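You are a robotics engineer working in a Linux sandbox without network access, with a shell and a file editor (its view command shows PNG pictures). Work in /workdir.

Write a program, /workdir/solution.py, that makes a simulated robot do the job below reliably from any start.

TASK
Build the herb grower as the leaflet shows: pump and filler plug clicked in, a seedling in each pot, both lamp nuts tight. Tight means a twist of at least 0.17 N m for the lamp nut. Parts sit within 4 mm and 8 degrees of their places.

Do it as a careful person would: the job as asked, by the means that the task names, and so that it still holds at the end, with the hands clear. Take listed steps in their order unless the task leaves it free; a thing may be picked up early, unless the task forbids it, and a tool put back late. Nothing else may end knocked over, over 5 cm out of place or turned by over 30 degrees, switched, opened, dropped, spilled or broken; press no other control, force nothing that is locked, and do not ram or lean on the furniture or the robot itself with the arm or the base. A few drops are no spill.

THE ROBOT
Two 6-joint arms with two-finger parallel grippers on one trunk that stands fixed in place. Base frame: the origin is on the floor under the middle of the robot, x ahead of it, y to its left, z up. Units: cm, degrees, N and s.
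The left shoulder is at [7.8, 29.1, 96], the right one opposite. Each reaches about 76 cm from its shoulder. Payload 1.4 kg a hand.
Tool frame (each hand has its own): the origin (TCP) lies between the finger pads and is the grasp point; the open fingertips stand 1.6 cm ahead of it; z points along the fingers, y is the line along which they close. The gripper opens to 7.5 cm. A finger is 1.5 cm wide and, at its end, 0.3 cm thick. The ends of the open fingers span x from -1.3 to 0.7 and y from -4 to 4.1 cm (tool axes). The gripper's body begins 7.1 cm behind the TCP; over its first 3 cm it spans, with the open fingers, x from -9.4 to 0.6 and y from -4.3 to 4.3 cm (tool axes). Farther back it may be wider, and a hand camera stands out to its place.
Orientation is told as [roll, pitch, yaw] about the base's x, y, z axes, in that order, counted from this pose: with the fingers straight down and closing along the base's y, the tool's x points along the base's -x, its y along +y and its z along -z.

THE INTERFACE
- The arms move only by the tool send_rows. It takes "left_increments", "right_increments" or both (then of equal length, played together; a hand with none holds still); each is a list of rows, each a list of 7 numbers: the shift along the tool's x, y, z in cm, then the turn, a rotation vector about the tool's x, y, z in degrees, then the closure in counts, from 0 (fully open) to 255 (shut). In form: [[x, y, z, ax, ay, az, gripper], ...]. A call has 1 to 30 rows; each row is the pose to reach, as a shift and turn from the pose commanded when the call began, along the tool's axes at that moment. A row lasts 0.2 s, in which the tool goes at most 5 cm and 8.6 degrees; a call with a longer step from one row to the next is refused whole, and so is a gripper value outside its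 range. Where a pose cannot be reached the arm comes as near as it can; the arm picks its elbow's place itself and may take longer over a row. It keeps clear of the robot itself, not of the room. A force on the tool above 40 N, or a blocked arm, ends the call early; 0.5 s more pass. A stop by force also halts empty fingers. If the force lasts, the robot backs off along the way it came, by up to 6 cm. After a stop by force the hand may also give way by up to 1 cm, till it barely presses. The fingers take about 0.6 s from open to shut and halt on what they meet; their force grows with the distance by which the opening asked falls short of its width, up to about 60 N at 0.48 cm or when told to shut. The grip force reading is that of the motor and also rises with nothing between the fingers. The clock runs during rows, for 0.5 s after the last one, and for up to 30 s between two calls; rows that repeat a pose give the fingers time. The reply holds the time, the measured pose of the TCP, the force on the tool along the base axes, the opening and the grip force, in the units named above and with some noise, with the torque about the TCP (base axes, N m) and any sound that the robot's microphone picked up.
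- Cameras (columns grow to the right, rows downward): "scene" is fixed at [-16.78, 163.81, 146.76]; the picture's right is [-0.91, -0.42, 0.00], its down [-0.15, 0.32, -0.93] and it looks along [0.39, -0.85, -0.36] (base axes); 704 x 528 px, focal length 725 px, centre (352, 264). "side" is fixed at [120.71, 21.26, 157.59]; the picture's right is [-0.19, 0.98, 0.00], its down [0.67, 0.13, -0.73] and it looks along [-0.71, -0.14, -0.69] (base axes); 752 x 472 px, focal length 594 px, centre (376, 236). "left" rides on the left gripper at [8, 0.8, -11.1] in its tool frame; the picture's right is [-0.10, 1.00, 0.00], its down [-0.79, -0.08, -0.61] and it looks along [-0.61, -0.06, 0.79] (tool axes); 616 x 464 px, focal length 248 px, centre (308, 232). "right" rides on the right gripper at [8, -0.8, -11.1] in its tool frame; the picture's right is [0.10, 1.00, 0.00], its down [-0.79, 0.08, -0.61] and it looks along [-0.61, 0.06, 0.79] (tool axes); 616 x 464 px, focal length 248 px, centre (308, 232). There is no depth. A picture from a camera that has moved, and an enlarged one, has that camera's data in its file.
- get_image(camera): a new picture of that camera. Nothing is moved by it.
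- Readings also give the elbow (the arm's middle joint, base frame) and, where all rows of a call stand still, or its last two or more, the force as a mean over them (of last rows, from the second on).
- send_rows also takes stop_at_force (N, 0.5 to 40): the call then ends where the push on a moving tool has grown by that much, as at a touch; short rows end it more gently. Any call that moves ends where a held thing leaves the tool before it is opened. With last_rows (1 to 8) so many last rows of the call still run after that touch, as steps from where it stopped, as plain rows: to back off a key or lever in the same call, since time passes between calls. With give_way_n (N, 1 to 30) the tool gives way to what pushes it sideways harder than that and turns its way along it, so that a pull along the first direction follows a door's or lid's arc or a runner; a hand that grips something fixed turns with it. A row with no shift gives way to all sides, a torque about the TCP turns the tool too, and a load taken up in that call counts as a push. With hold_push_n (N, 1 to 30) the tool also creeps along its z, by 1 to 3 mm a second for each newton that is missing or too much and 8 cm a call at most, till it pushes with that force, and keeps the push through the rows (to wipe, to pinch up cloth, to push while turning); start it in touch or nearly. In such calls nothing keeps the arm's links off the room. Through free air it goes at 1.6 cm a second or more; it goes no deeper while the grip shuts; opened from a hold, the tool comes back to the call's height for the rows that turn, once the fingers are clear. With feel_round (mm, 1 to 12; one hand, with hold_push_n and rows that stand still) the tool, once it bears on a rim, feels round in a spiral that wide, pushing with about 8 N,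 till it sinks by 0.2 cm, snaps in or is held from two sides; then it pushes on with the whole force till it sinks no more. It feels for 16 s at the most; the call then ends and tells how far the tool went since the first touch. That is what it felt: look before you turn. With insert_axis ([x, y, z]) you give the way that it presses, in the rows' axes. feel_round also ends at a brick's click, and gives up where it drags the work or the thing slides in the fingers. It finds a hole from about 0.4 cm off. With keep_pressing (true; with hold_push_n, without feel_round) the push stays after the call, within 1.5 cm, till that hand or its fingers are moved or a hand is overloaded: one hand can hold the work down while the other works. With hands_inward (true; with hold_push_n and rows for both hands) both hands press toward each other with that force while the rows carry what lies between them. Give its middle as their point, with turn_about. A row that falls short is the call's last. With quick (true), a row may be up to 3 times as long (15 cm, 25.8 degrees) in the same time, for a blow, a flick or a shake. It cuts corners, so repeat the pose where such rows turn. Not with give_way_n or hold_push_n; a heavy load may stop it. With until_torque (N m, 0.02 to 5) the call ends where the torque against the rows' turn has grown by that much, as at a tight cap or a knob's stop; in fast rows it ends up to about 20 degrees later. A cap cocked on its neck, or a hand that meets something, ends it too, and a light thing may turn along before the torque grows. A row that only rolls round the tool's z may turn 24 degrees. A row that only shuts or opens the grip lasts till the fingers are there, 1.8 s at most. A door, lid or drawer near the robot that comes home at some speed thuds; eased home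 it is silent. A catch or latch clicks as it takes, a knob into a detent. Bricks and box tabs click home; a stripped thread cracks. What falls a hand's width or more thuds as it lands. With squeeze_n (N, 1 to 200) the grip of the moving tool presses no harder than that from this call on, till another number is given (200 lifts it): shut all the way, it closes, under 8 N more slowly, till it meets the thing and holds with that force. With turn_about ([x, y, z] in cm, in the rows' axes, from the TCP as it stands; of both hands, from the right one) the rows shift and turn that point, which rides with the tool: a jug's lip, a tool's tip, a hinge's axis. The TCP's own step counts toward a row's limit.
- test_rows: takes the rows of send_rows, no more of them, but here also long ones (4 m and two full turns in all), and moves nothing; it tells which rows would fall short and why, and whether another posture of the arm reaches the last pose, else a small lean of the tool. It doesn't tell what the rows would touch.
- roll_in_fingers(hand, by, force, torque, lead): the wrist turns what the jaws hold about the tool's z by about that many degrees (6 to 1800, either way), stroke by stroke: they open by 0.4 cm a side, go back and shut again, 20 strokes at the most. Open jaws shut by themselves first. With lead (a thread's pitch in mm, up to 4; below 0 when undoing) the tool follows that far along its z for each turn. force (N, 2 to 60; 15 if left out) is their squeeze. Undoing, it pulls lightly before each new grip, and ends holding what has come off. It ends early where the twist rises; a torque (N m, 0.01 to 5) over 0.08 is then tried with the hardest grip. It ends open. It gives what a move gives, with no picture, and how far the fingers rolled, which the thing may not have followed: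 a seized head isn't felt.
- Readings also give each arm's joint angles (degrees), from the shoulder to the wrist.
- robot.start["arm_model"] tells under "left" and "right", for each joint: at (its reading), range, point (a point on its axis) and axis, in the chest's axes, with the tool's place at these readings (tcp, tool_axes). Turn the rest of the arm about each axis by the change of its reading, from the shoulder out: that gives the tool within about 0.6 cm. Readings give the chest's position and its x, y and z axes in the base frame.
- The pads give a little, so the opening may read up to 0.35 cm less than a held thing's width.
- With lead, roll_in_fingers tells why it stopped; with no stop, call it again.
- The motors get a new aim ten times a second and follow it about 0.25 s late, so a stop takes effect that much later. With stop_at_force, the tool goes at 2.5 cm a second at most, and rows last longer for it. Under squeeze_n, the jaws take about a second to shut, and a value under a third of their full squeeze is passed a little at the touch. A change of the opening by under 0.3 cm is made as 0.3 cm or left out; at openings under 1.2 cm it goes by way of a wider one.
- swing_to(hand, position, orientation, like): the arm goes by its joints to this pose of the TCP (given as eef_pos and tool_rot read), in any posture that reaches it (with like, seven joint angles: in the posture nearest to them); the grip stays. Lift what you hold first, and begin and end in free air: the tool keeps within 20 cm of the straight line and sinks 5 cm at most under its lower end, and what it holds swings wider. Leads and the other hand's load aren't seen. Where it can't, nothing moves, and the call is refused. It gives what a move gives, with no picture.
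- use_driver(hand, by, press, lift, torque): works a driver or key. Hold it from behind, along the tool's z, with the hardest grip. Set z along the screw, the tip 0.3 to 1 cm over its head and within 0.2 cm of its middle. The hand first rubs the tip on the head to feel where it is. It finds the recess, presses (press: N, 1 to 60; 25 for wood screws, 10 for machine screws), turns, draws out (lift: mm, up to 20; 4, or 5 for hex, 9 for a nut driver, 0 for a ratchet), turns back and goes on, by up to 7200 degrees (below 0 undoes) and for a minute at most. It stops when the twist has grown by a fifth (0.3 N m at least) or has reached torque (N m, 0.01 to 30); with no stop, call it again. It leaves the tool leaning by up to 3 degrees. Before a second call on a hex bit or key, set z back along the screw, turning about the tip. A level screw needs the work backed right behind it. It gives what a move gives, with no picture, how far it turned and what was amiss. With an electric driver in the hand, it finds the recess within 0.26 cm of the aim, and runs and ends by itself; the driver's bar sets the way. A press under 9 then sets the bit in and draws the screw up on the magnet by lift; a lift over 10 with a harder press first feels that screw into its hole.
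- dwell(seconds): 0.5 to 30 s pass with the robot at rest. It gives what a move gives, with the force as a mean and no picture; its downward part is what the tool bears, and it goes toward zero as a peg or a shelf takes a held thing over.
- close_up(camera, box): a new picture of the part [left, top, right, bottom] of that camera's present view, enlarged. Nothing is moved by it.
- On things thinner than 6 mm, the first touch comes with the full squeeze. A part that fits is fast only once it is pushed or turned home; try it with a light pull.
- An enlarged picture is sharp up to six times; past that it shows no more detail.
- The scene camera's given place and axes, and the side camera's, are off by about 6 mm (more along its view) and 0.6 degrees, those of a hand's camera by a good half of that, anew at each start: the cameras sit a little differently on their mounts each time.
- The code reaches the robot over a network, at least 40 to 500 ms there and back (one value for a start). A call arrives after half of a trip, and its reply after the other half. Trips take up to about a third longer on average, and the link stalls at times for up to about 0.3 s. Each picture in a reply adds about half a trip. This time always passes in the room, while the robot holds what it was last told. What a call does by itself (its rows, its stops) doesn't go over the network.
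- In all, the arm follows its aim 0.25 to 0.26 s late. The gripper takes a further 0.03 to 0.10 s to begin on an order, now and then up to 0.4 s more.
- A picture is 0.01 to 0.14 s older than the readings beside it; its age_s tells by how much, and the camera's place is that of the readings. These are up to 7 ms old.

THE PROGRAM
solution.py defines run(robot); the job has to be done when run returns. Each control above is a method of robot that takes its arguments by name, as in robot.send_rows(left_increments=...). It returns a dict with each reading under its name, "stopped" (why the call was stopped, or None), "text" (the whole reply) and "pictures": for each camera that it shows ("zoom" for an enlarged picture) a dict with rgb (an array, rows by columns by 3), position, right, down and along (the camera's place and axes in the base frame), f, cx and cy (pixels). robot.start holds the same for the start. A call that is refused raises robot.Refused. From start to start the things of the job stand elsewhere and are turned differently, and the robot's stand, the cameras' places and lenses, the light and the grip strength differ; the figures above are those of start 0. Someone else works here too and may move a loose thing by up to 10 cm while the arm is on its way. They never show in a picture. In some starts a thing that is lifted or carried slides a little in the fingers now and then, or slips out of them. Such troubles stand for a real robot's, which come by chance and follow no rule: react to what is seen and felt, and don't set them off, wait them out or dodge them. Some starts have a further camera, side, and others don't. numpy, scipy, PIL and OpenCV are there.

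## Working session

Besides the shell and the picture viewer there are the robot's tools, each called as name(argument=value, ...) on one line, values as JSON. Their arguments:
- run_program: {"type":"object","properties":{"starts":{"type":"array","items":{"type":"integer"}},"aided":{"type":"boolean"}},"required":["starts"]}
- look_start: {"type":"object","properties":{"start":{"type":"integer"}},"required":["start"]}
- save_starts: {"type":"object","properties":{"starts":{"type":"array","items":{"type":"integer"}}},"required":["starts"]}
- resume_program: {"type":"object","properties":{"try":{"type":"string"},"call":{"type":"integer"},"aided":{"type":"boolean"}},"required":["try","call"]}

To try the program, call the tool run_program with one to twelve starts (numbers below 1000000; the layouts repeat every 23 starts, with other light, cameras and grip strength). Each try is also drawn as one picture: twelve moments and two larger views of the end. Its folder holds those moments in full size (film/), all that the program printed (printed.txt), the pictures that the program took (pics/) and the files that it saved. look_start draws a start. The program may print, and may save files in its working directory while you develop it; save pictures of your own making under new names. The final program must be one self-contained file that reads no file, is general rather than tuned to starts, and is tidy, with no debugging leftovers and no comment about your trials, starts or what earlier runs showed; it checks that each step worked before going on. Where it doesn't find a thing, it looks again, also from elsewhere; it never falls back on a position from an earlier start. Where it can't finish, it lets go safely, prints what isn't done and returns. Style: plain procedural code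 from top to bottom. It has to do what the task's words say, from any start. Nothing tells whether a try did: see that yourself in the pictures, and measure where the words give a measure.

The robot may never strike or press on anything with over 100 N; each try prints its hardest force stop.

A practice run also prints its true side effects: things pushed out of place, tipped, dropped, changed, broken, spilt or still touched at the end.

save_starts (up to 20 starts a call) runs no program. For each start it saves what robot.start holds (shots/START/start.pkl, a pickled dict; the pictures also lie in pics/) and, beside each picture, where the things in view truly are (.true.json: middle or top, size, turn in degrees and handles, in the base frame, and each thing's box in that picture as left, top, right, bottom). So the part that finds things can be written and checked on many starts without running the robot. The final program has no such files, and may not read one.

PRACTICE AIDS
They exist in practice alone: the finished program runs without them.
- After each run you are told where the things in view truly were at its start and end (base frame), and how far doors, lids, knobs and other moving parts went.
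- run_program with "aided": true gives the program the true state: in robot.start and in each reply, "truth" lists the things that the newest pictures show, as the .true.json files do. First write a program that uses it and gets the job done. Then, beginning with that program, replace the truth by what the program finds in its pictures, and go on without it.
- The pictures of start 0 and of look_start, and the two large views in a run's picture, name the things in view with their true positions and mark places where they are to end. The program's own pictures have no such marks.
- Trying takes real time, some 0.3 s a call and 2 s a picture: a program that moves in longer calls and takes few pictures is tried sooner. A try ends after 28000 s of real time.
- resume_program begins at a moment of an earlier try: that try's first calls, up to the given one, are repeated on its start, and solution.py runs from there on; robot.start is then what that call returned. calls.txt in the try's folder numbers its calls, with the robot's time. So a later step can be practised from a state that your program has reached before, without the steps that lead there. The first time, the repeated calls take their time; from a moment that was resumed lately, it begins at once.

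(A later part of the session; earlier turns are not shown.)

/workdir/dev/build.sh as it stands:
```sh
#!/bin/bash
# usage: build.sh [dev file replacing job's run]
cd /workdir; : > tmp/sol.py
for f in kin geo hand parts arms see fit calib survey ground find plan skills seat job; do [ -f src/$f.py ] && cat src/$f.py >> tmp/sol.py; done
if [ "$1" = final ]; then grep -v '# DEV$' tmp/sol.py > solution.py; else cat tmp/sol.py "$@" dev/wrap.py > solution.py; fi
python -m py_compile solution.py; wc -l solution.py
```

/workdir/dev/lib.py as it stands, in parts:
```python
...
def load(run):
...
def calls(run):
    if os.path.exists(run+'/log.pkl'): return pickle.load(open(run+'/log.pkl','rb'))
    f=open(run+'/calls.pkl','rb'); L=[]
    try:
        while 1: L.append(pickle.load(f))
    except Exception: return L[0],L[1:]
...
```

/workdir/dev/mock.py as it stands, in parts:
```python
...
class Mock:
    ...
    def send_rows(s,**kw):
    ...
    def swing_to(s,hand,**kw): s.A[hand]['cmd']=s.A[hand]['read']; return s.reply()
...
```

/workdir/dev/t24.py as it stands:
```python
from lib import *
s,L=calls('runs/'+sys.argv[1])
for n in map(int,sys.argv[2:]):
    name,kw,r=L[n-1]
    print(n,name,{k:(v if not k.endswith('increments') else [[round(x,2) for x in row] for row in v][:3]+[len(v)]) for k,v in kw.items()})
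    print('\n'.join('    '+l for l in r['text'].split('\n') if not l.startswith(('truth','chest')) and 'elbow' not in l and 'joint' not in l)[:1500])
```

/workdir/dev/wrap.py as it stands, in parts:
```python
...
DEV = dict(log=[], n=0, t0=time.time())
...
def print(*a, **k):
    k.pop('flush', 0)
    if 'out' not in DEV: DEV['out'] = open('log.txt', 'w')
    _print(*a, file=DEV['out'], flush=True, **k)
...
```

```bash
cd /workdir && awk '/^\[35[0-9]/{p=1} /^\[369/{p=0} p' runs/053_start111/log.txt | grep -v -E "WATCH" | cut -c1-170; export OMP_NUM_THREADS=1; python dev/t24.py 053_start111 362 363 364 365 366 367 | cut -c1-260
```

```text
[350 615s]    fingers 3.78 0.1 [-0.09 -0.15 -0.03]
[353 617s]   refit seedling n134 m0.88 w0.86 err [ 0.07  0.01 -0.1 ] tilt 1.1/0 | tank n108 m0.49 w0.40 err [ 0.05  0.06 -0.09] tilt 0.1/0 |
[353 617s] seat seedling [0.05 0.08 0.05] [-0.55 -0.84  0.1 ]
[353 617s] kept STEP
[355 617s]   refit tank n310 m0.60 w0.66 err [ 0.02  0.05 -0.08] tilt 0.1/0 |
[355 617s] take seedling right 19.83 [ 50.91 -12.87  78.16] tilt 0 tool [ 0.29  0.41 -0.87] rest False
[358 629s]   refit seedling n193 m0.91 w0.73 err [-0.02  0.04 -0.04] tilt 0.2/0 |
[359 631s]    home [-0.07 -0.15 -0.29  0.18  0.16 -0.02] [-1.1 -0.3  1.1]
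[360 632s]    home [-0.17 -0.19 -0.27  0.23  0.23  0.03] [-0.1  0.4  0.6]
[361 633s]    home [-0.08 -0.1  -0.06  0.13  0.09  0.13] [-1.2  0.   0.7]
[362 634s]    home [0.01 0.02 0.06 0.08 0.02 0.18] [1.2 0.2 0.4]
[363 635s]    fingers 3.28 0.2 [-1.22 -0.14  0.23]
    STOP stopped in row 1 (right hand): the held thing left the tool; the commanded pose is now the measured one
[365 637s]    fingers 2.9 0.0 [ 0.9 -0.2 -0.5]
[366 638s]    fingers 3.19 0.0 [ 0.76  0.19 -0.03]
[367 639s]    fingers 2.79 0.1 [-0.48 -0.07 -0.26]
[368 640s]    fingers 3.19 0.1 [ 0.02  0.03 -0.01]
362 send_rows {'right_increments': [[0.09, -0.0, -0.02, -0.13, -0.04, -0.03, 104], 1]}
    time: 633.9
    left_eef_pos: [29.9, 30.81, 112.36]
    left_tool_rot: [-50.9, 3.1, 51.2]
    left_ft_force: [1.4, 0.2, -0.1]
    left_moment: [0.07, 0.0, -0.01]
    left_grip_width: 3.7
    left_grip_force: 0.1
    right_eef_pos: [50.76, -12.96, 80.48]
    right_tool_rot: [0.0, -32.1, 53.1]
    right_ft_force: [1.2, 0.2, 0.4]
    right_moment: [0.0, 0.04, 0.01]
    right_grip_width: 4.47
    right_grip_force: 0.1
363 send_rows {'right_increments': [[0.0, 0.0, 0.0, 0.0, 0.0, 0.0, 145], 1], 'squeeze_n': 200}
    time: 635.0
    left_eef_pos: [29.9, 30.81, 112.36]
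    left_tool_rot: [-50.9, 3.1, 51.2]
    left_ft_force: [0.5, 0.4, 1.1]
    left_mean force: [0.59, -0.14, 0.44]
    left_moment: [0.04, -0.02, -0.01]
    left_grip_width: 3.7
    left_grip_force: 0.1
    right_eef_pos: [50.66, -13.02, 80.47]
    right_tool_rot: [0.4, -31.9, 53.2]
    right_ft_force: [-1.4, -0.1, 0.0]
    right_mean force: [-1.22, -0.14, 0.23]
    right_moment: [0.01, 0.0, -0.04]
    right_grip_width: 3.28
    right_grip_force: 0.2
364 send_rows {'right_increments': [[0.0, 0.0, 0.0, 0.0, 0.0, 0.0, 157], 1], 'squeeze_n': 1}
    time: 636.4
    left_eef_pos: [29.9, 30.81, 112.36]
    left_tool_rot: [-50.9, 3.1, 51.2]
    left_ft_force: [0.8, -1.2, -0.1]
    left_mean force: [0.37, 0.15, 0.3]
    left_moment: [0.05, -0.03, -0.05]
    left_grip_width: 3.7
    left_grip_force: 0.1
    right_eef_pos: [50.74, -13.0, 80.5]
    right_tool_rot: [0.3, -32.1, 53.3]
    right_ft_force: [1.1, 0.7, 0.4]
    right_mean force: [0.22, 0.03, 0.2]
    right_moment: [0.0, 0.04, 0.01]
    right_grip_width: 2.29
    right_grip_force: 19.9
    stopped in row 1 (right hand): the held thing left the tool; the commanded pose is now the measured one
365 swing_to {'hand': 'right', 'position': [50.74, -13.0, 80.5], 'orientation': [0.3, -32.1, 53.3], 'like': [17.1, 39.2, 0.0, 95.3, 18.8, 71.5, -31.9]}
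    time: 637.2
    left_eef_pos: [29.91, 30.78, 112.36]
    left_tool_rot: [-50.8, 3.1, 51.1]
    left_ft_force: [-0.2, 0.2, -0.3]
    left_moment: [-0.02, -0.02, 0.03]
    left_grip_width: 3.7
    left_grip_force: 0.0
    right_eef_pos: [50.71, -12.97, 80.51]
    right_tool_rot: [0.3, -32.1, 53.4]
    right_ft_force: [0.9, -0.2, -0.5]
    right_moment: [-0.03, -0.04, 0.01]
    right_grip_width: 2.9
    right_grip_force: 0.0
366 send_rows {'right_increments': [[0.0, 0.0, 0.0, 0.0, 0.0, 0.0, 146], 1], 'squeeze_n': 200}
    time: 638.1
    left_eef_pos: [29.91, 30.78, 112.36]
    left_tool_rot: [-50.8, 3.1, 51.1]
    left_ft_force: [-0.3, -0.6, -0.6]
    left_mean force: [-0.1, 0.06, -0.06]
    left_moment: [0.0, 0.02, 0.02]
    left_grip_width: 3.7
    left_grip_force: 0.1
    right_eef_pos: [50.71, -12.95, 80.53]
    right_tool_rot: [0.3, -32.1, 53.4]
    right_ft_force: [-0.2, -0.2, 0.3]
    right_mean force: [0.76, 0.19, -0.03]
    right_moment: [-0.01, -0.01, 0.02]
    right_grip_width: 3.19
    right_grip_force: 0.0
367 send_rows {'right_increments': [[0.0, 0.0, 0.0, 0.0, 0.0, 0.0, 158], 1], 'squeeze_n': 1}
    time: 639.4
    left_eef_pos: [29.91, 30.78, 112.36]
    left_tool_rot: [-50.8, 3.1, 51.1]
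    left_ft_force: [0.1, 0.6, 0.7]
    left_mean force: [0.15, 0.03, -0.08]
    left_moment: [0.01, -0.01, -0.04]
    left_grip_width: 3.7
    left_grip_force: 0.1
    right_eef_pos: [50.72, -12.96, 80.53]
    right_tool_rot: [0.3, -32.1, 53.4]
    right_ft_force: [0.8, 0.3, 0.7]
    right_mean force: [-0.48, -0.07, -0.26]
    right_moment: [-0.01, -0.02, -0.01]
    right_grip_width: 2.79
    right_grip_force: 0.1
```

```bash
cd /workdir && cat > dev/t46.py <<'EOF'
import pickle,glob,sys,collections
rows=[]
for d in sorted(sum([glob.glob('/workdir/runs/%s_*'%a) for a in sys.argv[1:]],[])):
    f=open(d+'/calls.pkl','rb'); pickle.load(f); L=[]
    while True:
        try: L.append(pickle.load(f))
        except Exception: break
    for i,(n,kw,r) in enumerate(L):
        if kw.get('squeeze_n')==1:
            h=[k for k in kw if 'incr' in k][0].split('_')[0]; p=L[i-1]
            pc=[x[1][h+'_increments'][-1][6] for x in L[:i] if h+'_increments' in x[1]][-1]
            nx=L[i+1][2]
            rows.append((d[-12:],i+1,pc,kw[h+'_increments'][0][6],p[2][h+'_grip_width'],r[h+'_grip_width'],r[h+'_grip_force'],round(r['time']-p[2]['time'],1),bool(r['stopped']),nx.get(h+'_grip_width'),nx.get(h+'_grip_force')))
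print(len(rows),sum(r[8] for r in rows))
for r in rows:
    if r[8] or r[6]>7: print(*r)
import numpy as np
a=np.array([r[2:8] for r in rows if not r[8] and r[2]==145],float); print(len(a),np.percentile(a,[0,5,50,95,100],axis=0).round(2))
EOF
python dev/t46.py 048 050 051 053
```

```text
324 43
/048_start15 524 146 255 3.18 2.75 7.1 1.1 False 2.82 4.2
/048_start18 420 146 255 3.15 2.55 19.5 1.7 False 2.55 4.8
s/048_start3 299 146 255 3.16 2.58 16.1 1.2 False 2.49 5.7
/050_start22 329 145 157 3.19 2.88 4.2 1.1 True 2.88 4.0
/050_start22 376 145 157 3.22 2.88 2.8 1.0 True 2.88 3.1
/050_start25 372 145 157 3.2 2.88 3.3 0.9 True 2.88 4.2
/050_start29 302 145 157 3.2 2.89 4.4 1.1 True 2.89 4.3
/050_start29 354 145 157 3.2 2.89 4.4 1.1 True 2.89 4.4
/050_start36 308 145 157 3.2 2.88 4.5 1.2 True 2.88 4.6
/050_start38 401 145 157 3.21 2.88 4.0 1.2 True 2.88 3.4
/050_start39 383 145 157 3.22 2.9 4.1 1.1 True 2.9 4.0
/050_start40 402 145 157 3.24 2.89 3.2 1.4 True 2.89 3.5
/050_start41 312 145 157 3.26 2.91 2.5 1.5 True 2.92 2.6
/050_start41 382 145 157 3.21 2.89 3.8 1.2 True 2.89 4.1
/050_start44 311 145 157 3.23 2.89 3.4 1.6 True 2.89 3.8
/051_start27 499 145 157 3.2 2.88 4.3 1.2 True 2.88 4.2
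/051_start27 522 145 157 3.26 2.82 10.1 1.3 True 2.82 10.3
/051_start27 570 145 157 3.2 2.88 4.7 1.4 True 2.88 4.3
/051_start28 378 145 157 3.25 2.9 3.0 1.4 True 2.9 2.9
/051_start32 329 145 157 3.2 2.88 4.9 1.2 True 2.88 4.6
/051_start32 355 145 157 3.2 2.88 4.6 1.0 True 2.88 4.9
/051_start33 322 145 157 3.23 2.89 3.0 1.2 True 2.89 3.0
/051_start33 396 145 157 3.2 2.89 4.6 1.2 True 2.89 4.5
/051_start35 523 145 157 3.21 2.89 2.8 1.2 True 2.89 3.4
/051_start35 547 145 157 3.19 2.89 4.7 1.2 True 2.89 5.2
/051_start37 285 145 157 3.19 2.88 4.8 1.2 True 2.88 5.3
/051_start37 308 145 157 3.19 2.88 5.2 1.1 True 2.88 4.6
/051_start42 338 145 157 3.21 2.88 4.2 1.1 True 2.88 3.8
/051_start42 382 145 157 3.21 2.88 3.9 1.2 True 2.88 3.7
/051_start69 305 145 157 3.19 2.89 4.7 1.2 True 2.89 4.7
/051_start69 329 145 157 3.19 2.89 4.2 1.1 True 2.89 4.7
053_start102 305 145 157 3.25 2.89 3.2 1.3 True 2.89 2.5
053_start103 332 145 157 3.2 2.9 4.3 1.1 True 2.9 4.6
053_start103 355 145 157 3.2 2.87 5.1 1.1 True 2.87 5.0
053_start103 378 145 157 3.17 2.9 5.1 1.0 True 2.9 5.6
053_start104 364 145 157 3.19 2.9 4.9 1.0 True 2.9 4.4
053_start104 435 145 157 3.21 2.88 3.2 1.0 True 2.88 3.2
053_start105 304 145 157 3.23 2.89 3.3 1.4 True 2.89 3.4
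053_start105 353 145 157 3.2 2.87 4.9 1.3 True 2.87 4.6
053_start106 291 145 157 3.19 2.88 4.6 1.3 True 2.88 4.0
053_start106 338 145 157 3.23 2.88 3.5 1.4 True 2.88 3.3
053_start108 340 145 157 3.22 2.9 4.3 1.3 True 2.9 4.3
053_start108 364 145 157 3.2 2.9 4.7 1.3 True 2.9 5.2
053_start109 361 145 157 3.22 2.89 4.2 1.3 True 2.89 3.7
053_start111 364 145 157 3.28 2.29 19.9 1.4 True 2.9 0.0
053_start111 421 145 157 3.19 2.88 5.0 1.1 True 2.88 3.8
108 [[145.   157.     3.17   2.79   0.     0.8 ]
 [145.   157.     3.18   2.86   0.94   0.8 ]
 [145.   157.     3.23   2.91   2.75   1.3 ]
 [145.   157.     3.29   2.97   4.6    1.6 ]
 [145.   157.     3.29   3.     4.7    1.7 ]]
```

```bash
cd /workdir && cat >> dev/t46.py <<'EOF'
print('wide')
for r in sorted((r for r in rows if r[3]<255 and (r[4]>=3.25 or r[5]>2.92)),key=lambda r:(r[4],r[5])): print(*r)
EOF
python dev/t46.py 050 051 053 | sed -n '/wide/,$p' | cut -c4- | paste - - ; grep -l "squeeze_n" runs/0[0-4]*/calls.txt | head -0; ls dev/x*.py | wc -l; grep -l -E "seedling" dev/x*.py | tr '\n' ' '
```

```text
e	1_start35 563 145 157 3.17 2.93 2.9 0.9 False 2.93 2.3
0_start22 352 145 157 3.19 2.93 2.7 1.4 False 2.93 1.7	0_start23 349 145 157 3.19 2.93 2.0 0.8 False 3.22 0.2
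1_start30 336 145 157 3.19 2.93 2.0 0.9 False 3.23 0.0	1_start30 342 148 160 3.19 2.93 1.5 0.9 False 3.23 0.1
1_start34 345 145 157 3.19 2.93 1.6 1.4 False 3.24 0.1	1_start30 312 145 157 3.19 2.94 2.1 1.3 False 2.93 2.7
1_start31 323 145 157 3.19 2.94 2.0 0.9 False 3.22 0.1	1_start27 545 145 157 3.2 2.94 1.5 1.5 False 3.23 0.0
_start101 329 145 157 3.2 2.94 2.1 1.5 False 2.94 1.8	1_start28 355 145 157 3.2 2.95 2.2 1.0 False 2.95 1.7
1_start32 303 145 157 3.2 2.96 1.8 1.3 False 3.24 0.1	_start111 313 145 157 3.21 2.94 1.2 1.3 False 3.25 0.2
0_start23 297 146 158 3.22 2.93 1.6 1.2 False 3.25 0.0	0_start39 359 145 157 3.22 2.97 1.6 1.4 False 3.27 0.0
1_start31 325 146 158 3.22 2.97 1.6 1.5 False 3.25 0.1	1_start30 338 146 158 3.23 2.94 1.3 0.8 False 3.25 0.0
0_start26 343 145 157 3.23 2.96 1.2 1.4 False 3.26 0.0	_start100 313 145 157 3.23 2.96 1.6 1.4 False 3.27 0.1
_start101 303 145 157 3.23 2.96 1.0 1.4 False 3.25 0.0	1_start37 354 145 157 3.23 2.97 1.2 0.9 False 3.26 0.2
_start102 305 145 157 3.25 2.89 3.2 1.3 True 2.89 2.5	0_start23 327 145 157 3.25 2.9 3.4 1.2 False 2.9 2.9
1_start28 378 145 157 3.25 2.9 3.0 1.4 True 2.9 2.9	_start111 315 146 158 3.25 2.9 2.7 1.3 False 2.9 3.1
1_start30 340 147 159 3.25 2.91 2.0 1.0 False 3.19 0.0	1_start31 300 145 157 3.25 2.91 3.1 1.4 False 2.91 2.3
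1_start31 327 147 159 3.25 2.91 3.2 1.2 False 2.91 3.2	1_start42 361 145 157 3.25 2.91 3.1 1.4 False 2.91 3.6
1_start69 282 145 157 3.25 2.91 2.7 1.4 False 2.91 3.4	_start101 305 146 158 3.25 2.91 2.8 1.1 False 2.91 2.9
_start104 340 145 157 3.25 2.92 3.4 0.8 False 2.92 2.7	0_start23 299 147 159 3.25 2.96 0.8 0.8 False 3.25 0.0
0_start23 301 148 160 3.25 2.96 0.9 0.9 False 2.96 0.3	1_start35 475 145 157 3.25 2.96 1.2 0.9 False 3.27 0.0
1_start28 331 145 157 3.25 2.98 1.1 1.6 False 3.27 0.1	1_start27 522 145 157 3.26 2.82 10.1 1.3 True 2.82 10.3
_start109 291 145 157 3.26 2.89 3.8 1.1 False 2.89 3.7	1_start34 322 145 157 3.26 2.9 2.6 1.3 False 2.9 2.5
0_start41 312 145 157 3.26 2.91 2.5 1.5 True 2.92 2.6	_start108 318 145 157 3.26 2.91 3.0 1.7 False 2.91 3.2
0_start26 318 145 157 3.26 2.92 2.5 0.9 False 2.92 3.2	0_start26 345 146 158 3.26 2.92 2.5 1.1 False 2.92 3.4
0_start26 392 145 157 3.26 2.92 2.3 0.9 False 2.92 2.6	0_start44 360 145 157 3.26 2.92 3.3 1.0 False 2.92 3.0
1_start33 373 146 158 3.26 2.92 2.1 0.8 False 2.92 2.1	_start105 381 145 157 3.26 2.92 2.4 1.6 False 2.92 2.8
_start109 336 145 157 3.26 2.92 2.5 0.9 False 2.92 3.0	_start110 337 145 157 3.26 2.92 2.8 1.3 False 2.92 2.4
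1_start37 356 146 158 3.26 2.93 3.0 1.0 False 2.93 2.8	1_start33 371 145 157 3.26 2.99 0.9 1.4 False 3.26 0.1
0_start24 376 146 158 3.27 2.9 2.2 0.9 False 2.9 2.3	1_start28 333 146 158 3.27 2.9 2.5 1.5 False 2.9 2.6
_start103 309 145 157 3.27 2.9 3.0 1.3 False 2.9 2.3	0_start38 379 145 157 3.27 2.91 2.3 1.4 False 2.91 2.4
_start102 350 145 157 3.27 2.91 2.0 1.3 False 3.21 0.1	0_start36 380 145 157 3.27 2.92 3.1 1.4 False 2.92 3.5
0_start39 361 146 158 3.27 2.92 3.4 0.9 False 2.92 3.8	1_start35 477 146 158 3.27 2.93 2.5 1.0 False 2.93 2.3
_start100 317 147 159 3.27 2.93 2.6 0.9 False 2.93 2.3	_start100 387 145 157 3.27 2.93 3.0 1.4 False 2.93 2.4
_start100 315 146 158 3.27 2.96 1.5 1.0 False 3.27 0.0	0_start24 374 145 157 3.27 2.97 0.5 0.8 False 3.27 0.1
_start111 364 145 157 3.28 2.29 19.9 1.4 True 2.9 0.0	_start111 498 145 157 3.28 2.88 0.2 0.8 False 3.17 0.1
0_start23 295 145 157 3.28 2.9 1.8 0.8 False 3.22 0.0	1_start31 374 145 157 3.28 2.91 2.8 1.5 False 2.91 2.6
1_start43 347 145 157 3.28 2.91 2.4 1.6 False 2.91 2.9	1_start43 393 145 157 3.28 2.91 2.4 1.6 False 2.91 3.4
_start107 321 145 157 3.28 2.91 3.5 1.3 False 2.91 2.7	_start107 367 145 157 3.28 2.91 1.9 1.3 False 3.22 0.0
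0_start25 348 145 157 3.28 2.92 2.5 1.4 False 2.92 2.8	0_start25 396 145 157 3.28 2.92 1.7 1.0 False 3.2 0.0
0_start40 365 146 158 3.28 2.92 2.5 1.2 False 2.92 2.5	0_start41 358 145 157 3.28 2.92 2.4 1.4 False 2.92 2.0
_start104 415 145 157 3.28 2.92 2.2 1.3 False 2.92 1.5	_start104 483 145 157 3.28 2.92 2.2 0.8 False 2.92 2.4
_start107 394 146 158 3.28 2.94 3.0 1.0 False 2.94 3.0	1_start37 333 145 157 3.28 2.95 2.8 1.3 False 2.95 3.2
0_start40 363 145 157 3.28 3.0 0.7 1.3 False 3.28 0.0	1_start42 407 145 157 3.28 3.0 1.0 1.0 False 3.29 0.0
_start107 392 145 157 3.28 3.0 0.4 1.4 False 3.28 0.0	0_start36 332 145 157 3.29 2.92 2.8 1.0 False 2.92 2.6
0_start39 428 145 157 3.29 2.92 2.3 1.3 False 2.92 2.3	_start106 316 145 157 3.29 2.92 2.4 1.0 False 2.92 2.6
1_start30 389 145 157 3.29 2.93 2.5 1.4 False 2.93 2.5	1_start34 392 145 157 3.29 2.93 1.9 0.9 False 3.22 0.1
1_start35 501 145 157 3.29 2.93 2.3 1.3 False 2.93 1.8	1_start42 409 146 158 3.29 2.93 2.5 1.0 False 2.93 2.3
1_start69 352 145 157 3.29 2.93 2.5 0.9 False 2.93 2.2	
3
```

```bash
cd /workdir && cat > dev/y5.py <<'EOF'
def run(robot):
    def to(c, **k):
        r = robot.send_rows(right_increments=[[0, 0, 0, 0, 0, 0, c]], **k)
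        return r['right_grip_width'], r['right_grip_force'], int(bool(r['stopped']))
    to(104, squeeze_n=200)
    for i in range(60):
        for pre, c in ((None, 157), (140, 157), (140, 158)):
            to(110 + i % 7)
            a = to(pre)[0] if pre else 0
            print('B', pre, c, a, *to(c))
EOF
dev/build.sh dev/y5.py
```

```text
2572 solution.py
```

resume_program(try="053_start111", call=362)

```text
start 111: the program ran to its end; ended at 1132 s after 481 calls; force stops 0; side effects: hg plug3 broken; picture: runs/054_start111/film.png
truly, at the start (base frame, cm): grower tank middle [52.0, 7.5, 77.9], turned -90.0 degrees; pot deck middle [64.5, 34.5, 76.4], turned -90.0 degrees; grow pot middle [43.3, 54.6, 76.1], turned 88.0 degrees; seedling plug middle [41.8, -43.3, 77.3], turned 122.0 degrees; grow pot middle [54.6, 35.8, 77.0], turned 103.0 degrees; seedling plug middle [37.3, -24.2, 77.3], turned -57.0 degrees; grow pot middle [42.5, 12.5, 77.0], turned -10.0 degrees; seedling plug middle [61.6, -40.1, 75.5], turned -171.0 degrees; grow pot middle [35.0, 27.0, 75.8], turned -77.0 degrees; seedling plug middle [51.0, -12.9, 78.2], turned -64.0 degrees; lamp post middle [60.6, -22.5, 76.4], turned -90.0 degrees; lamp post middle [60.6, -29.0, 76.4], turned -90.0 degrees; lamp bar middle [66.8, 0.0, 75.7], turned -90.0 degrees; water pump middle [53.6, 54.6, 75.3], turned -16.0 degrees; filler plug middle [37.9, 35.3, 75.0], turned 79.0 degrees; lamp nut middle [39.1, -34.0, 75.5], turned -127.0 degrees
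truly, at the end (base frame, cm): grower tank middle [51.9, 7.5, 77.9], turned -90.0 degrees; pot deck middle [51.9, 7.6, 81.7], turned -90.0 degrees; grow pot middle [51.9, 2.4, 80.2], turned 78.0 degrees; seedling plug middle [51.7, 12.9, 81.8], turned -138.0 degrees; grow pot middle [51.7, 18.2, 80.2], turned 118.0 degrees; seedling plug middle [51.8, 18.2, 81.8], turned -34.0 degrees; grow pot middle [51.9, -3.1, 80.2], turned -28.0 degrees; seedling plug middle [61.6, -40.1, 75.5], turned -171.0 degrees; grow pot middle [51.8, 12.8, 80.2], turned 0.0 degrees; seedling plug middle [51.0, -12.8, 78.2], turned -65.0 degrees; lamp post middle [60.6, -22.5, 76.4], turned -90.0 degrees; lamp post middle [60.6, -29.0, 76.4], turned -90.0 degrees; lamp bar middle [66.8, 0.0, 75.7], turned -90.0 degrees; water pump middle [51.9, 7.5, 77.9], turned -80.0 degrees; filler plug middle [51.9, 7.6, 83.6], turned -60.0 degrees; lamp nut middle [39.1, -34.0, 75.5], turned -127.0 degrees
real 354 s, cpu 2 s, 96 MB
```

```bash
cd /workdir && grep -E "^B|STOP" runs/054_start111/log.txt | cut -c1-40 | head -60 | paste - - -
```

```text
    STOP stopped in row 1 (right hand): 	B None 157 0 2.81 9.5 1	B 140 157 3.4 2.81 8.4 0
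B 140 158 3.42 2.9 3.9 0	    STOP stopped in row 1 (right hand): 	B None 157 0 2.81 8.9 1
B 140 157 3.42 2.81 8.2 0	B 140 158 3.42 2.9 3.8 0	    STOP stopped in row 1 (right hand): 
B None 157 0 2.81 8.5 1	B 140 157 3.42 2.81 8.0 0	    STOP stopped in row 1 (right hand): 
B 140 158 3.42 2.81 8.3 1	B None 157 0 2.81 8.5 0	B 140 157 3.42 2.81 8.4 0
B 140 158 3.42 2.9 4.2 0	    STOP stopped in row 1 (right hand): 	B None 157 0 2.81 8.7 1
B 140 157 3.4 2.83 8.7 0	B 140 158 3.42 2.9 4.0 0	    STOP stopped in row 1 (right hand): 
B None 157 0 2.81 8.8 1	B 140 157 3.4 2.81 8.3 0	B 140 158 3.4 2.88 3.6 0
    STOP stopped in row 1 (right hand): 	B None 157 0 2.81 9.1 1	B 140 157 3.4 2.81 7.9 0
B 140 158 3.4 2.88 3.3 0	    STOP stopped in row 1 (right hand): 	B None 157 0 2.86 0.8 1
B 140 157 3.36 2.88 0.0 0	B 140 158 3.36 2.88 0.0 0	B None 157 0 2.88 0.1 0
B 140 157 3.36 2.88 0.0 0	B 140 158 3.36 2.88 0.0 0	B None 157 0 2.88 0.0 0
B 140 157 3.36 2.88 0.1 0	B 140 158 3.36 2.88 0.1 0	B None 157 0 2.88 0.1 0
B 140 157 3.36 2.88 0.0 0	B 140 158 3.36 2.88 0.0 0	B None 157 0 2.88 0.0 0
B 140 157 3.36 2.88 0.1 0	B 140 158 3.36 2.88 0.1 0	B None 157 0 2.88 0.1 0
B 140 157 3.36 2.88 0.1 0	B 140 158 3.36 2.88 0.0 0	B None 157 0 2.88 0.0 0
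B 140 157 3.36 2.88 0.0 0	B 140 158 3.36 2.88 0.0 0	B None 157 0 2.88 0.1 0
B 140 157 3.36 2.88 0.1 0	B 140 158 3.36 2.88 0.1 0	B None 157 0 2.88 0.1 0
B 140 157 3.36 2.88 0.1 0	B 140 158 3.36 2.88 0.0 0	B None 157 0 2.88 0.1 0
B 140 157 3.36 2.88 0.2 0	B 140 158 3.36 2.88 0.1 0	B None 157 0 2.88 0.1 0
```

```bash
cd /workdir && cat > dev/y5.py <<'EOF'
def run(robot):
    def to(c, **k):
        r = robot.send_rows(right_increments=[[0, 0, 0, 0, 0, 0, c]], **k)
        return r['right_grip_width'], r['right_grip_force'], int(bool(r['stopped']))
    to(104, squeeze_n=200); bad = 0
    for i in range(400):
        to(104 + i % 23, squeeze_n=200)
        a = to(145)[0]
        r = to(157, squeeze_n=200)
        print('B', a, *r)
        bad = bad + 1 if r[1] < 0.4 else 0
        if bad == 4: break
EOF
dev/build.sh dev/y5.py
```

```text
2574 solution.py
```

resume_program(try="053_start111", call=362)

```text
start 111: the program ran to its end; ended at 758 s after 112 calls; force stops 0; side effects: hg plug3 broken; hg plug3 is still touched; picture: runs/055_start111/film.png
truly, at the start (base frame, cm): grower tank middle [52.0, 7.5, 77.9], turned -90.0 degrees; pot deck middle [64.5, 34.5, 76.4], turned -90.0 degrees; grow pot middle [43.3, 54.6, 76.1], turned 88.0 degrees; seedling plug middle [41.8, -43.3, 77.3], turned 122.0 degrees; grow pot middle [54.6, 35.8, 77.0], turned 103.0 degrees; seedling plug middle [37.3, -24.2, 77.3], turned -57.0 degrees; grow pot middle [42.5, 12.5, 77.0], turned -10.0 degrees; seedling plug middle [61.6, -40.1, 75.5], turned -171.0 degrees; grow pot middle [35.0, 27.0, 75.8], turned -77.0 degrees; seedling plug middle [51.0, -12.9, 78.2], turned -64.0 degrees; lamp post middle [60.6, -22.5, 76.4], turned -90.0 degrees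; lamp post middle [60.6, -29.0, 76.4], turned -90.0 degrees; lamp bar middle [66.8, 0.0, 75.7], turned -90.0 degrees; water pump middle [53.6, 54.6, 75.3], turned -16.0 degrees; filler plug middle [37.9, 35.3, 75.0], turned 79.0 degrees; lamp nut middle [39.1, -34.0, 75.5], turned -127.0 degrees
truly, at the end (base frame, cm): grower tank middle [51.9, 7.5, 77.9], turned -90.0 degrees; pot deck middle [51.9, 7.6, 81.7], turned -90.0 degrees; grow pot middle [51.9, 2.4, 80.2], turned 78.0 degrees; seedling plug middle [51.7, 12.9, 81.8], turned -138.0 degrees; grow pot middle [51.7, 18.2, 80.2], turned 118.0 degrees; seedling plug middle [51.8, 18.2, 81.8], turned -34.0 degrees; grow pot middle [51.9, -3.1, 80.2], turned -28.0 degrees; seedling plug middle [61.6, -40.1, 75.5], turned -171.0 degrees; grow pot middle [51.8, 12.8, 80.2], turned 0.0 degrees; seedling plug middle [50.9, -12.7, 78.2], turned -68.0 degrees; lamp post middle [60.6, -22.5, 76.4], turned -90.0 degrees; lamp post middle [60.6, -29.0, 76.4], turned -90.0 degrees; lamp bar middle [66.8, 0.0, 75.7], turned -90.0 degrees; filler plug middle [51.9, 7.6, 83.6], turned -60.0 degrees; lamp nut middle [39.1, -34.0, 75.5], turned -127.0 degrees; lamp nut middle [49.7, -39.7, 74.6], turned -54.0 degrees
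real 190 s, cpu 1 s, 97 MB
```

```bash
cd /workdir && grep -E "^B" runs/055_start111/log.txt | cut -c3-40 | paste - - - - - -
```

```text
3.28 2.81 8.5 0	3.21 2.81 8.4 0	3.21 2.81 7.9 0	3.21 2.81 8.1 0	3.21 2.81 7.9 0	3.21 2.81 8.1 0
3.21 2.81 7.8 0	3.21 2.81 8.1 0	3.21 2.81 8.3 0	3.21 2.81 8.0 0	3.21 2.81 7.0 0	3.21 2.81 8.0 0
3.21 2.81 7.9 0	3.21 2.81 7.6 0	3.21 2.81 8.1 0	3.21 2.81 8.0 0	3.21 2.81 8.0 0	3.21 2.81 8.4 0
3.21 2.81 8.5 1	3.21 2.81 8.7 0	3.21 2.81 8.4 0	3.21 2.83 7.7 0	3.23 2.81 8.2 0	3.21 2.83 8.1 0
3.23 2.83 7.7 0	3.23 2.83 7.8 0	3.23 2.9 3.6 0	3.19 2.81 8.1 1	3.21 2.83 8.4 0	3.23 2.83 8.3 0
3.23 2.83 7.4 1	3.23 2.9 3.7 0	3.19 2.81 8.3 1	3.21 2.86 0.0 1	3.25 2.86 0.0 0	3.25 2.86 0.0 0
3.25 2.86 0.2 0					
```

```bash
cd /workdir && cat > dev/y5.py <<'EOF'
def run(robot):
    def to(c, d=None, **k):
        r = robot.send_rows(right_increments=[[0, 0, 0, 0, 0, 0, c]], left_increments=[[0, 0, 0, 0, 0, 0, d or c]], **k)
        return r['right_grip_width'], r['right_grip_force'], int(bool(r['stopped'])), r['left_grip_width'], r['time']
    to(104, squeeze_n=200); bad = 0
    for i in range(360):
        to(104 + i % 23, squeeze_n=200)
        pre = 146 if i < 120 else 145 if i < 240 else 143
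        a = to(pre, 145)
        step = 2 + i % 18
        r = to(157, 145 + step, squeeze_n=1)
        print('B', pre, a[0], *r[:3], step, a[3], r[3], round(r[4] - a[4], 1))
        bad = bad + 1 if r[1] < 0.3 and r[0] < 2.93 else 0
        if bad == 4: break
EOF
dev/build.sh dev/y5.py
```

```text
2576 solution.py
```

resume_program(try="053_start111", call=362)

```text
start 111: the program ran to its end; ended at 1124 s after 445 calls; force stops 0; side effects: hg plug3 broken; picture: runs/056_start111/film.png
truly, at the start (base frame, cm): grower tank middle [52.0, 7.5, 77.9], turned -90.0 degrees; pot deck middle [64.5, 34.5, 76.4], turned -90.0 degrees; grow pot middle [43.3, 54.6, 76.1], turned 88.0 degrees; seedling plug middle [41.8, -43.3, 77.3], turned 122.0 degrees; grow pot middle [54.6, 35.8, 77.0], turned 103.0 degrees; seedling plug middle [37.3, -24.2, 77.3], turned -57.0 degrees; grow pot middle [42.5, 12.5, 77.0], turned -10.0 degrees; seedling plug middle [61.6, -40.1, 75.5], turned -171.0 degrees; grow pot middle [35.0, 27.0, 75.8], turned -77.0 degrees; seedling plug middle [51.0, -12.9, 78.2], turned -64.0 degrees; lamp post middle [60.6, -22.5, 76.4], turned -90.0 degrees; lamp post middle [60.6, -29.0, 76.4], turned -90.0 degrees; lamp bar middle [66.8, 0.0, 75.7], turned -90.0 degrees; water pump middle [53.6, 54.6, 75.3], turned -16.0 degrees; filler plug middle [37.9, 35.3, 75.0], turned 79.0 degrees; lamp nut middle [39.1, -34.0, 75.5], turned -127.0 degrees
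truly, at the end (base frame, cm): grower tank middle [51.9, 7.5, 77.9], turned -90.0 degrees; pot deck middle [51.9, 7.6, 81.7], turned -90.0 degrees; grow pot middle [51.9, 2.4, 80.2], turned 78.0 degrees; seedling plug middle [51.7, 12.9, 81.8], turned -138.0 degrees; grow pot middle [51.8, 18.2, 80.2], turned 118.0 degrees; seedling plug middle [51.8, 18.2, 81.8], turned -34.0 degrees; grow pot middle [51.9, -3.1, 80.2], turned -28.0 degrees; seedling plug middle [61.6, -40.1, 75.5], turned -171.0 degrees; grow pot middle [51.8, 12.8, 80.2], turned 0.0 degrees; seedling plug middle [51.0, -12.8, 78.2], turned -62.0 degrees; lamp post middle [60.6, -22.5, 76.4], turned -90.0 degrees; lamp post middle [60.6, -29.0, 76.4], turned -90.0 degrees; lamp bar middle [66.8, 0.0, 75.7], turned -90.0 degrees; filler plug middle [51.9, 7.6, 83.6], turned -60.0 degrees; lamp nut middle [39.1, -34.0, 75.5], turned -127.0 degrees; lamp nut middle [49.7, -39.7, 74.6], turned -54.0 degrees
real 774 s, cpu 2 s, 96 MB
```

```bash
cd /workdir && cat > dev/t47.py <<'EOF'
import sys,collections,numpy as np
R=[list(map(float,l.split()[1:])) for l in open('/workdir/runs/%s/log.txt'%sys.argv[1]) if l.startswith('B')]
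print(len(R)); print(*R[-7:],sep='\n')
C=collections.defaultdict(list)
for r in R: C[r[0],r[1],r[2]].append(r[3:5])
for k in sorted(C): print(k,len(C[k]),np.round(np.mean(C[k],0),1))
C=collections.defaultdict(list)
for r in R: C[r[5]].append('%.2f>%.2f'%(r[6],r[7]))
for k in sorted(C): print(k,dict(collections.Counter(C[k])))
EOF
python dev/t47.py 056_start111
```

```text
148
[145.0, 3.17, 2.88, 4.2, 1.0, 17.0, 3.19, 2.58, 1.2]
[145.0, 3.28, 2.92, 2.5, 0.0, 18.0, 3.19, 2.48, 1.6]
[145.0, 3.21, 2.88, 3.7, 1.0, 19.0, 3.17, 2.48, 1.0]
[145.0, 3.28, 2.92, 0.0, 0.0, 2.0, 3.17, 3.17, 1.8]
[145.0, 3.21, 2.92, 0.1, 0.0, 3.0, 3.17, 3.17, 0.9]
[145.0, 3.21, 2.81, 0.1, 0.0, 4.0, 3.17, 3.17, 1.3]
[145.0, 3.21, 2.81, 0.1, 0.0, 5.0, 3.17, 3.09, 1.3]
(145.0, 3.17, 2.88) 1 [4.2 1. ]
(145.0, 3.19, 2.88) 3 [4.2 1. ]
(145.0, 3.19, 2.92) 1 [2. 0.]
(145.0, 3.21, 2.81) 2 [0.1 0. ]
(145.0, 3.21, 2.88) 3 [3.7 1. ]
(145.0, 3.21, 2.9) 2 [3.6 1. ]
(145.0, 3.21, 2.92) 1 [0.1 0. ]
(145.0, 3.21, 2.94) 3 [1.5 0. ]
(145.0, 3.23, 2.9) 2 [3.1 0. ]
(145.0, 3.23, 2.96) 1 [0.6 0. ]
(145.0, 3.25, 2.92) 1 [2.4 0. ]
(145.0, 3.25, 2.96) 1 [0.9 0. ]
(145.0, 3.28, 2.92) 7 [2.2 0. ]
(146.0, 3.15, 2.86) 43 [5.4 0.1]
(146.0, 3.15, 2.88) 3 [5.5 0.3]
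(146.0, 3.15, 2.92) 3 [2.7 0. ]
(146.0, 3.17, 2.86) 12 [5.3 0.1]
(146.0, 3.17, 2.88) 43 [5.4 0.4]
(146.0, 3.17, 2.92) 2 [2.4 0. ]
(146.0, 3.19, 2.88) 5 [4.5 0.8]
(146.0, 3.21, 2.88) 1 [4.3 1. ]
(146.0, 3.21, 2.9) 2 [4.2 1. ]
(146.0, 3.21, 2.94) 3 [1.4 0. ]
(146.0, 3.23, 2.9) 2 [3. 0.]
(146.0, 3.25, 2.92) 1 [3. 0.]
2.0 {'3.19>3.19': 3, '3.23>3.23': 2, '3.25>2.94': 1, '3.28>3.17': 2, '3.17>3.17': 1}
3.0 {'3.19>3.19': 3, '3.23>2.94': 1, '3.25>3.15': 1, '3.23>3.23': 1, '3.28>3.17': 2, '3.17>3.17': 1}
4.0 {'3.19>2.90': 1, '3.19>3.11': 2, '3.23>3.13': 1, '3.25>3.15': 1, '3.28>3.17': 2, '3.28>2.88': 1, '3.17>3.17': 1}
5.0 {'3.19>3.11': 2, '3.19>3.19': 1, '3.23>3.13': 1, '3.25>3.15': 1, '3.28>2.88': 2, '3.28>2.98': 1, '3.17>3.09': 1}
6.0 {'3.19>2.90': 1, '3.19>3.11': 1, '3.17>2.88': 1, '3.23>3.13': 1, '3.25>2.86': 1, '3.28>2.98': 2, '3.28>2.88': 1}
7.0 {'3.19>2.90': 1, '3.19>3.11': 1, '3.17>2.77': 1, '3.23>2.83': 1, '3.25>2.83': 1, '3.28>2.88': 2, '3.28>2.96': 1}
8.0 {'3.19>2.79': 1, '3.19>3.11': 1, '3.17>2.77': 1, '3.23>2.83': 1, '3.23>2.94': 1, '3.28>2.88': 2, '3.28>2.98': 1}
9.0 {'3.19>2.79': 2, '3.17>2.77': 1, '3.23>2.83': 2, '3.28>2.98': 2, '3.28>2.88': 1}
10.0 {'3.19>2.90': 2, '3.25>2.86': 1, '3.23>2.94': 1, '3.23>2.83': 1, '3.28>2.88': 1, '3.28>2.96': 1, '3.28>2.98': 1}
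11.0 {'3.19>2.79': 2, '3.25>2.86': 1, '3.23>2.83': 1, '3.23>2.94': 1, '3.28>2.69': 1, '3.28>2.96': 1, '3.28>2.88': 1}
12.0 {'3.19>2.90': 1, '3.19>2.79': 1, '3.25>2.86': 1, '3.23>2.94': 1, '3.23>2.83': 1, '3.17>2.77': 1, '3.28>2.88': 1, '3.28>2.69': 1}
13.0 {'3.19>2.90': 1, '3.19>2.79': 1, '3.25>2.86': 1, '3.23>2.94': 1, '3.23>2.83': 1, '3.17>2.88': 2, '3.28>2.88': 1}
14.0 {'3.19>2.90': 1, '3.19>2.79': 1, '3.25>2.86': 2, '3.23>2.83': 1, '3.17>2.88': 1, '3.28>2.67': 1, '3.17>2.77': 1}
15.0 {'3.19>2.90': 1, '3.19>2.79': 1, '3.25>2.86': 2, '3.23>2.83': 1, '3.17>2.58': 1, '3.28>2.56': 1, '3.17>2.90': 1}
16.0 {'3.19>2.79': 4, '3.25>2.54': 2, '3.23>2.65': 1, '3.28>2.67': 1}
17.0 {'3.19>2.79': 2, '3.19>2.60': 1, '3.23>2.62': 1, '3.25>2.54': 1, '3.23>2.54': 1, '3.28>2.56': 1, '3.19>2.58': 1}
18.0 {'3.19>2.60': 1, '3.19>2.50': 2, '3.23>2.52': 1, '3.25>2.54': 1, '3.23>2.54': 1, '3.28>2.69': 1, '3.19>2.48': 1}
19.0 {'3.19>2.60': 1, '3.19>2.50': 1, '3.23>2.52': 1, '3.25>2.54': 1, '3.23>2.54': 1, '3.28>2.69': 1, '3.28>2.58': 1, '3.17>2.48': 1}
```

```bash
cd /workdir && cat > dev/y5.py <<'EOF'
def run(robot):
    def out(r): DEV['r'] = r; return r['right_grip_width'], r['right_grip_force'], int(bool(r['stopped'])), r['left_grip_width'], r['time']
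    def to(c, **k): return out(robot.send_rows(right_increments=[[0, 0, 0, 0, 0, 0, c]], left_increments=[[0, 0, 0, 0, 0, 0, c]], **k))
    to(104, squeeze_n=200); bad = 0; r0 = DEV['r']
    for i in range(400):
        to(104 + i % 23, squeeze_n=200)
        a = to(147)
        r = to(155, squeeze_n=1)
        n = r
        if i % 4 == 0: n = to(155)
        if i % 4 == 2: n = out(robot.swing_to(hand='right', position=r0['right_eef_pos'], orientation=r0['right_tool_rot'], like=r0['right_joint angles']))
        print('B', 147, a[0], *r[:3], 0, a[3], r[3], round(r[4] - a[4], 1), i % 4, n[0], n[1], n[3])
        bad = bad + 1 if r[1] < 0.3 and r[0] < 2.93 else 0
        if bad == 4: break
EOF
dev/build.sh dev/y5.py
```

```text
2576 solution.py
```

resume_program(try="053_start111", call=362)

```text
start 111: the program ran to its end; ended at 655 s after 19 calls; force stops 0; side effects: hg plug3 broken; picture: runs/057_start111/film.png
truly, at the start (base frame, cm): grower tank middle [52.0, 7.5, 77.9], turned -90.0 degrees; pot deck middle [64.5, 34.5, 76.4], turned -90.0 degrees; grow pot middle [43.3, 54.6, 76.1], turned 88.0 degrees; seedling plug middle [41.8, -43.3, 77.3], turned 122.0 degrees; grow pot middle [54.6, 35.8, 77.0], turned 103.0 degrees; seedling plug middle [37.3, -24.2, 77.3], turned -57.0 degrees; grow pot middle [42.5, 12.5, 77.0], turned -10.0 degrees; seedling plug middle [61.6, -40.1, 75.5], turned -171.0 degrees; grow pot middle [35.0, 27.0, 75.8], turned -77.0 degrees; seedling plug middle [51.0, -12.9, 78.2], turned -64.0 degrees; lamp post middle [60.6, -22.5, 76.4], turned -90.0 degrees; lamp post middle [60.6, -29.0, 76.4], turned -90.0 degrees; lamp bar middle [66.8, 0.0, 75.7], turned -90.0 degrees; water pump middle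 [53.6, 54.6, 75.3], turned -16.0 degrees; filler plug middle [37.9, 35.3, 75.0], turned 79.0 degrees; lamp nut middle [39.1, -34.0, 75.5], turned -127.0 degrees
truly, at the end (base frame, cm): grower tank middle [51.9, 7.5, 77.9], turned -90.0 degrees; pot deck middle [51.9, 7.6, 81.7], turned -90.0 degrees; grow pot middle [51.9, 2.4, 80.2], turned 78.0 degrees; seedling plug middle [51.7, 12.9, 81.8], turned -138.0 degrees; grow pot middle [51.7, 18.2, 80.2], turned 118.0 degrees; seedling plug middle [51.8, 18.2, 81.8], turned -34.0 degrees; grow pot middle [51.9, -3.1, 80.2], turned -28.0 degrees; seedling plug middle [61.6, -40.1, 75.5], turned -171.0 degrees; grow pot middle [51.8, 12.8, 80.2], turned 0.0 degrees; seedling plug middle [51.0, -12.9, 78.2], turned -64.0 degrees; lamp post middle [60.6, -22.5, 76.4], turned -90.0 degrees; lamp post middle [60.6, -29.0, 76.4], turned -90.0 degrees; lamp bar middle [66.8, 0.0, 75.7], turned -90.0 degrees; filler plug middle [51.9, 7.6, 83.6], turned -60.0 degrees; lamp nut middle [39.1, -34.0, 75.5], turned -127.0 degrees; lamp nut middle [49.7, -39.7, 74.6], turned -54.0 degrees
real 17 s, cpu 1 s, 96 MB
```

```bash
cd /workdir && python dev/t47.py 057_start111; awk '/^B/ && (($12-$4)^2>0.003 || ($14-$9)^2>0.003)' runs/057_start111/log.txt | head -30
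```

```text
5
[147.0, 3.17, 2.96, 0.0, 0.0, 0.0, 3.19, 2.79, 1.4, 0.0, 2.96, 0.0, 2.79]
[147.0, 3.17, 2.77, 0.1, 0.0, 0.0, 3.19, 2.9, 1.4, 1.0, 2.77, 0.1, 2.9]
[147.0, 3.17, 2.88, 0.1, 0.0, 0.0, 3.19, 2.79, 1.4, 2.0, 2.88, 0.0, 2.79]
[147.0, 3.17, 2.88, 0.1, 0.0, 0.0, 3.19, 2.79, 1.3, 3.0, 2.88, 0.1, 2.79]
[147.0, 3.17, 2.88, 0.1, 0.0, 0.0, 3.19, 2.79, 0.9, 0.0, 2.88, 0.1, 2.79]
(147.0, 3.17, 2.77) 1 [0.1 0. ]
(147.0, 3.17, 2.88) 3 [0.1 0. ]
(147.0, 3.17, 2.96) 1 [0. 0.]
0.0 {'3.19>2.79': 4, '3.19>2.90': 1}
```

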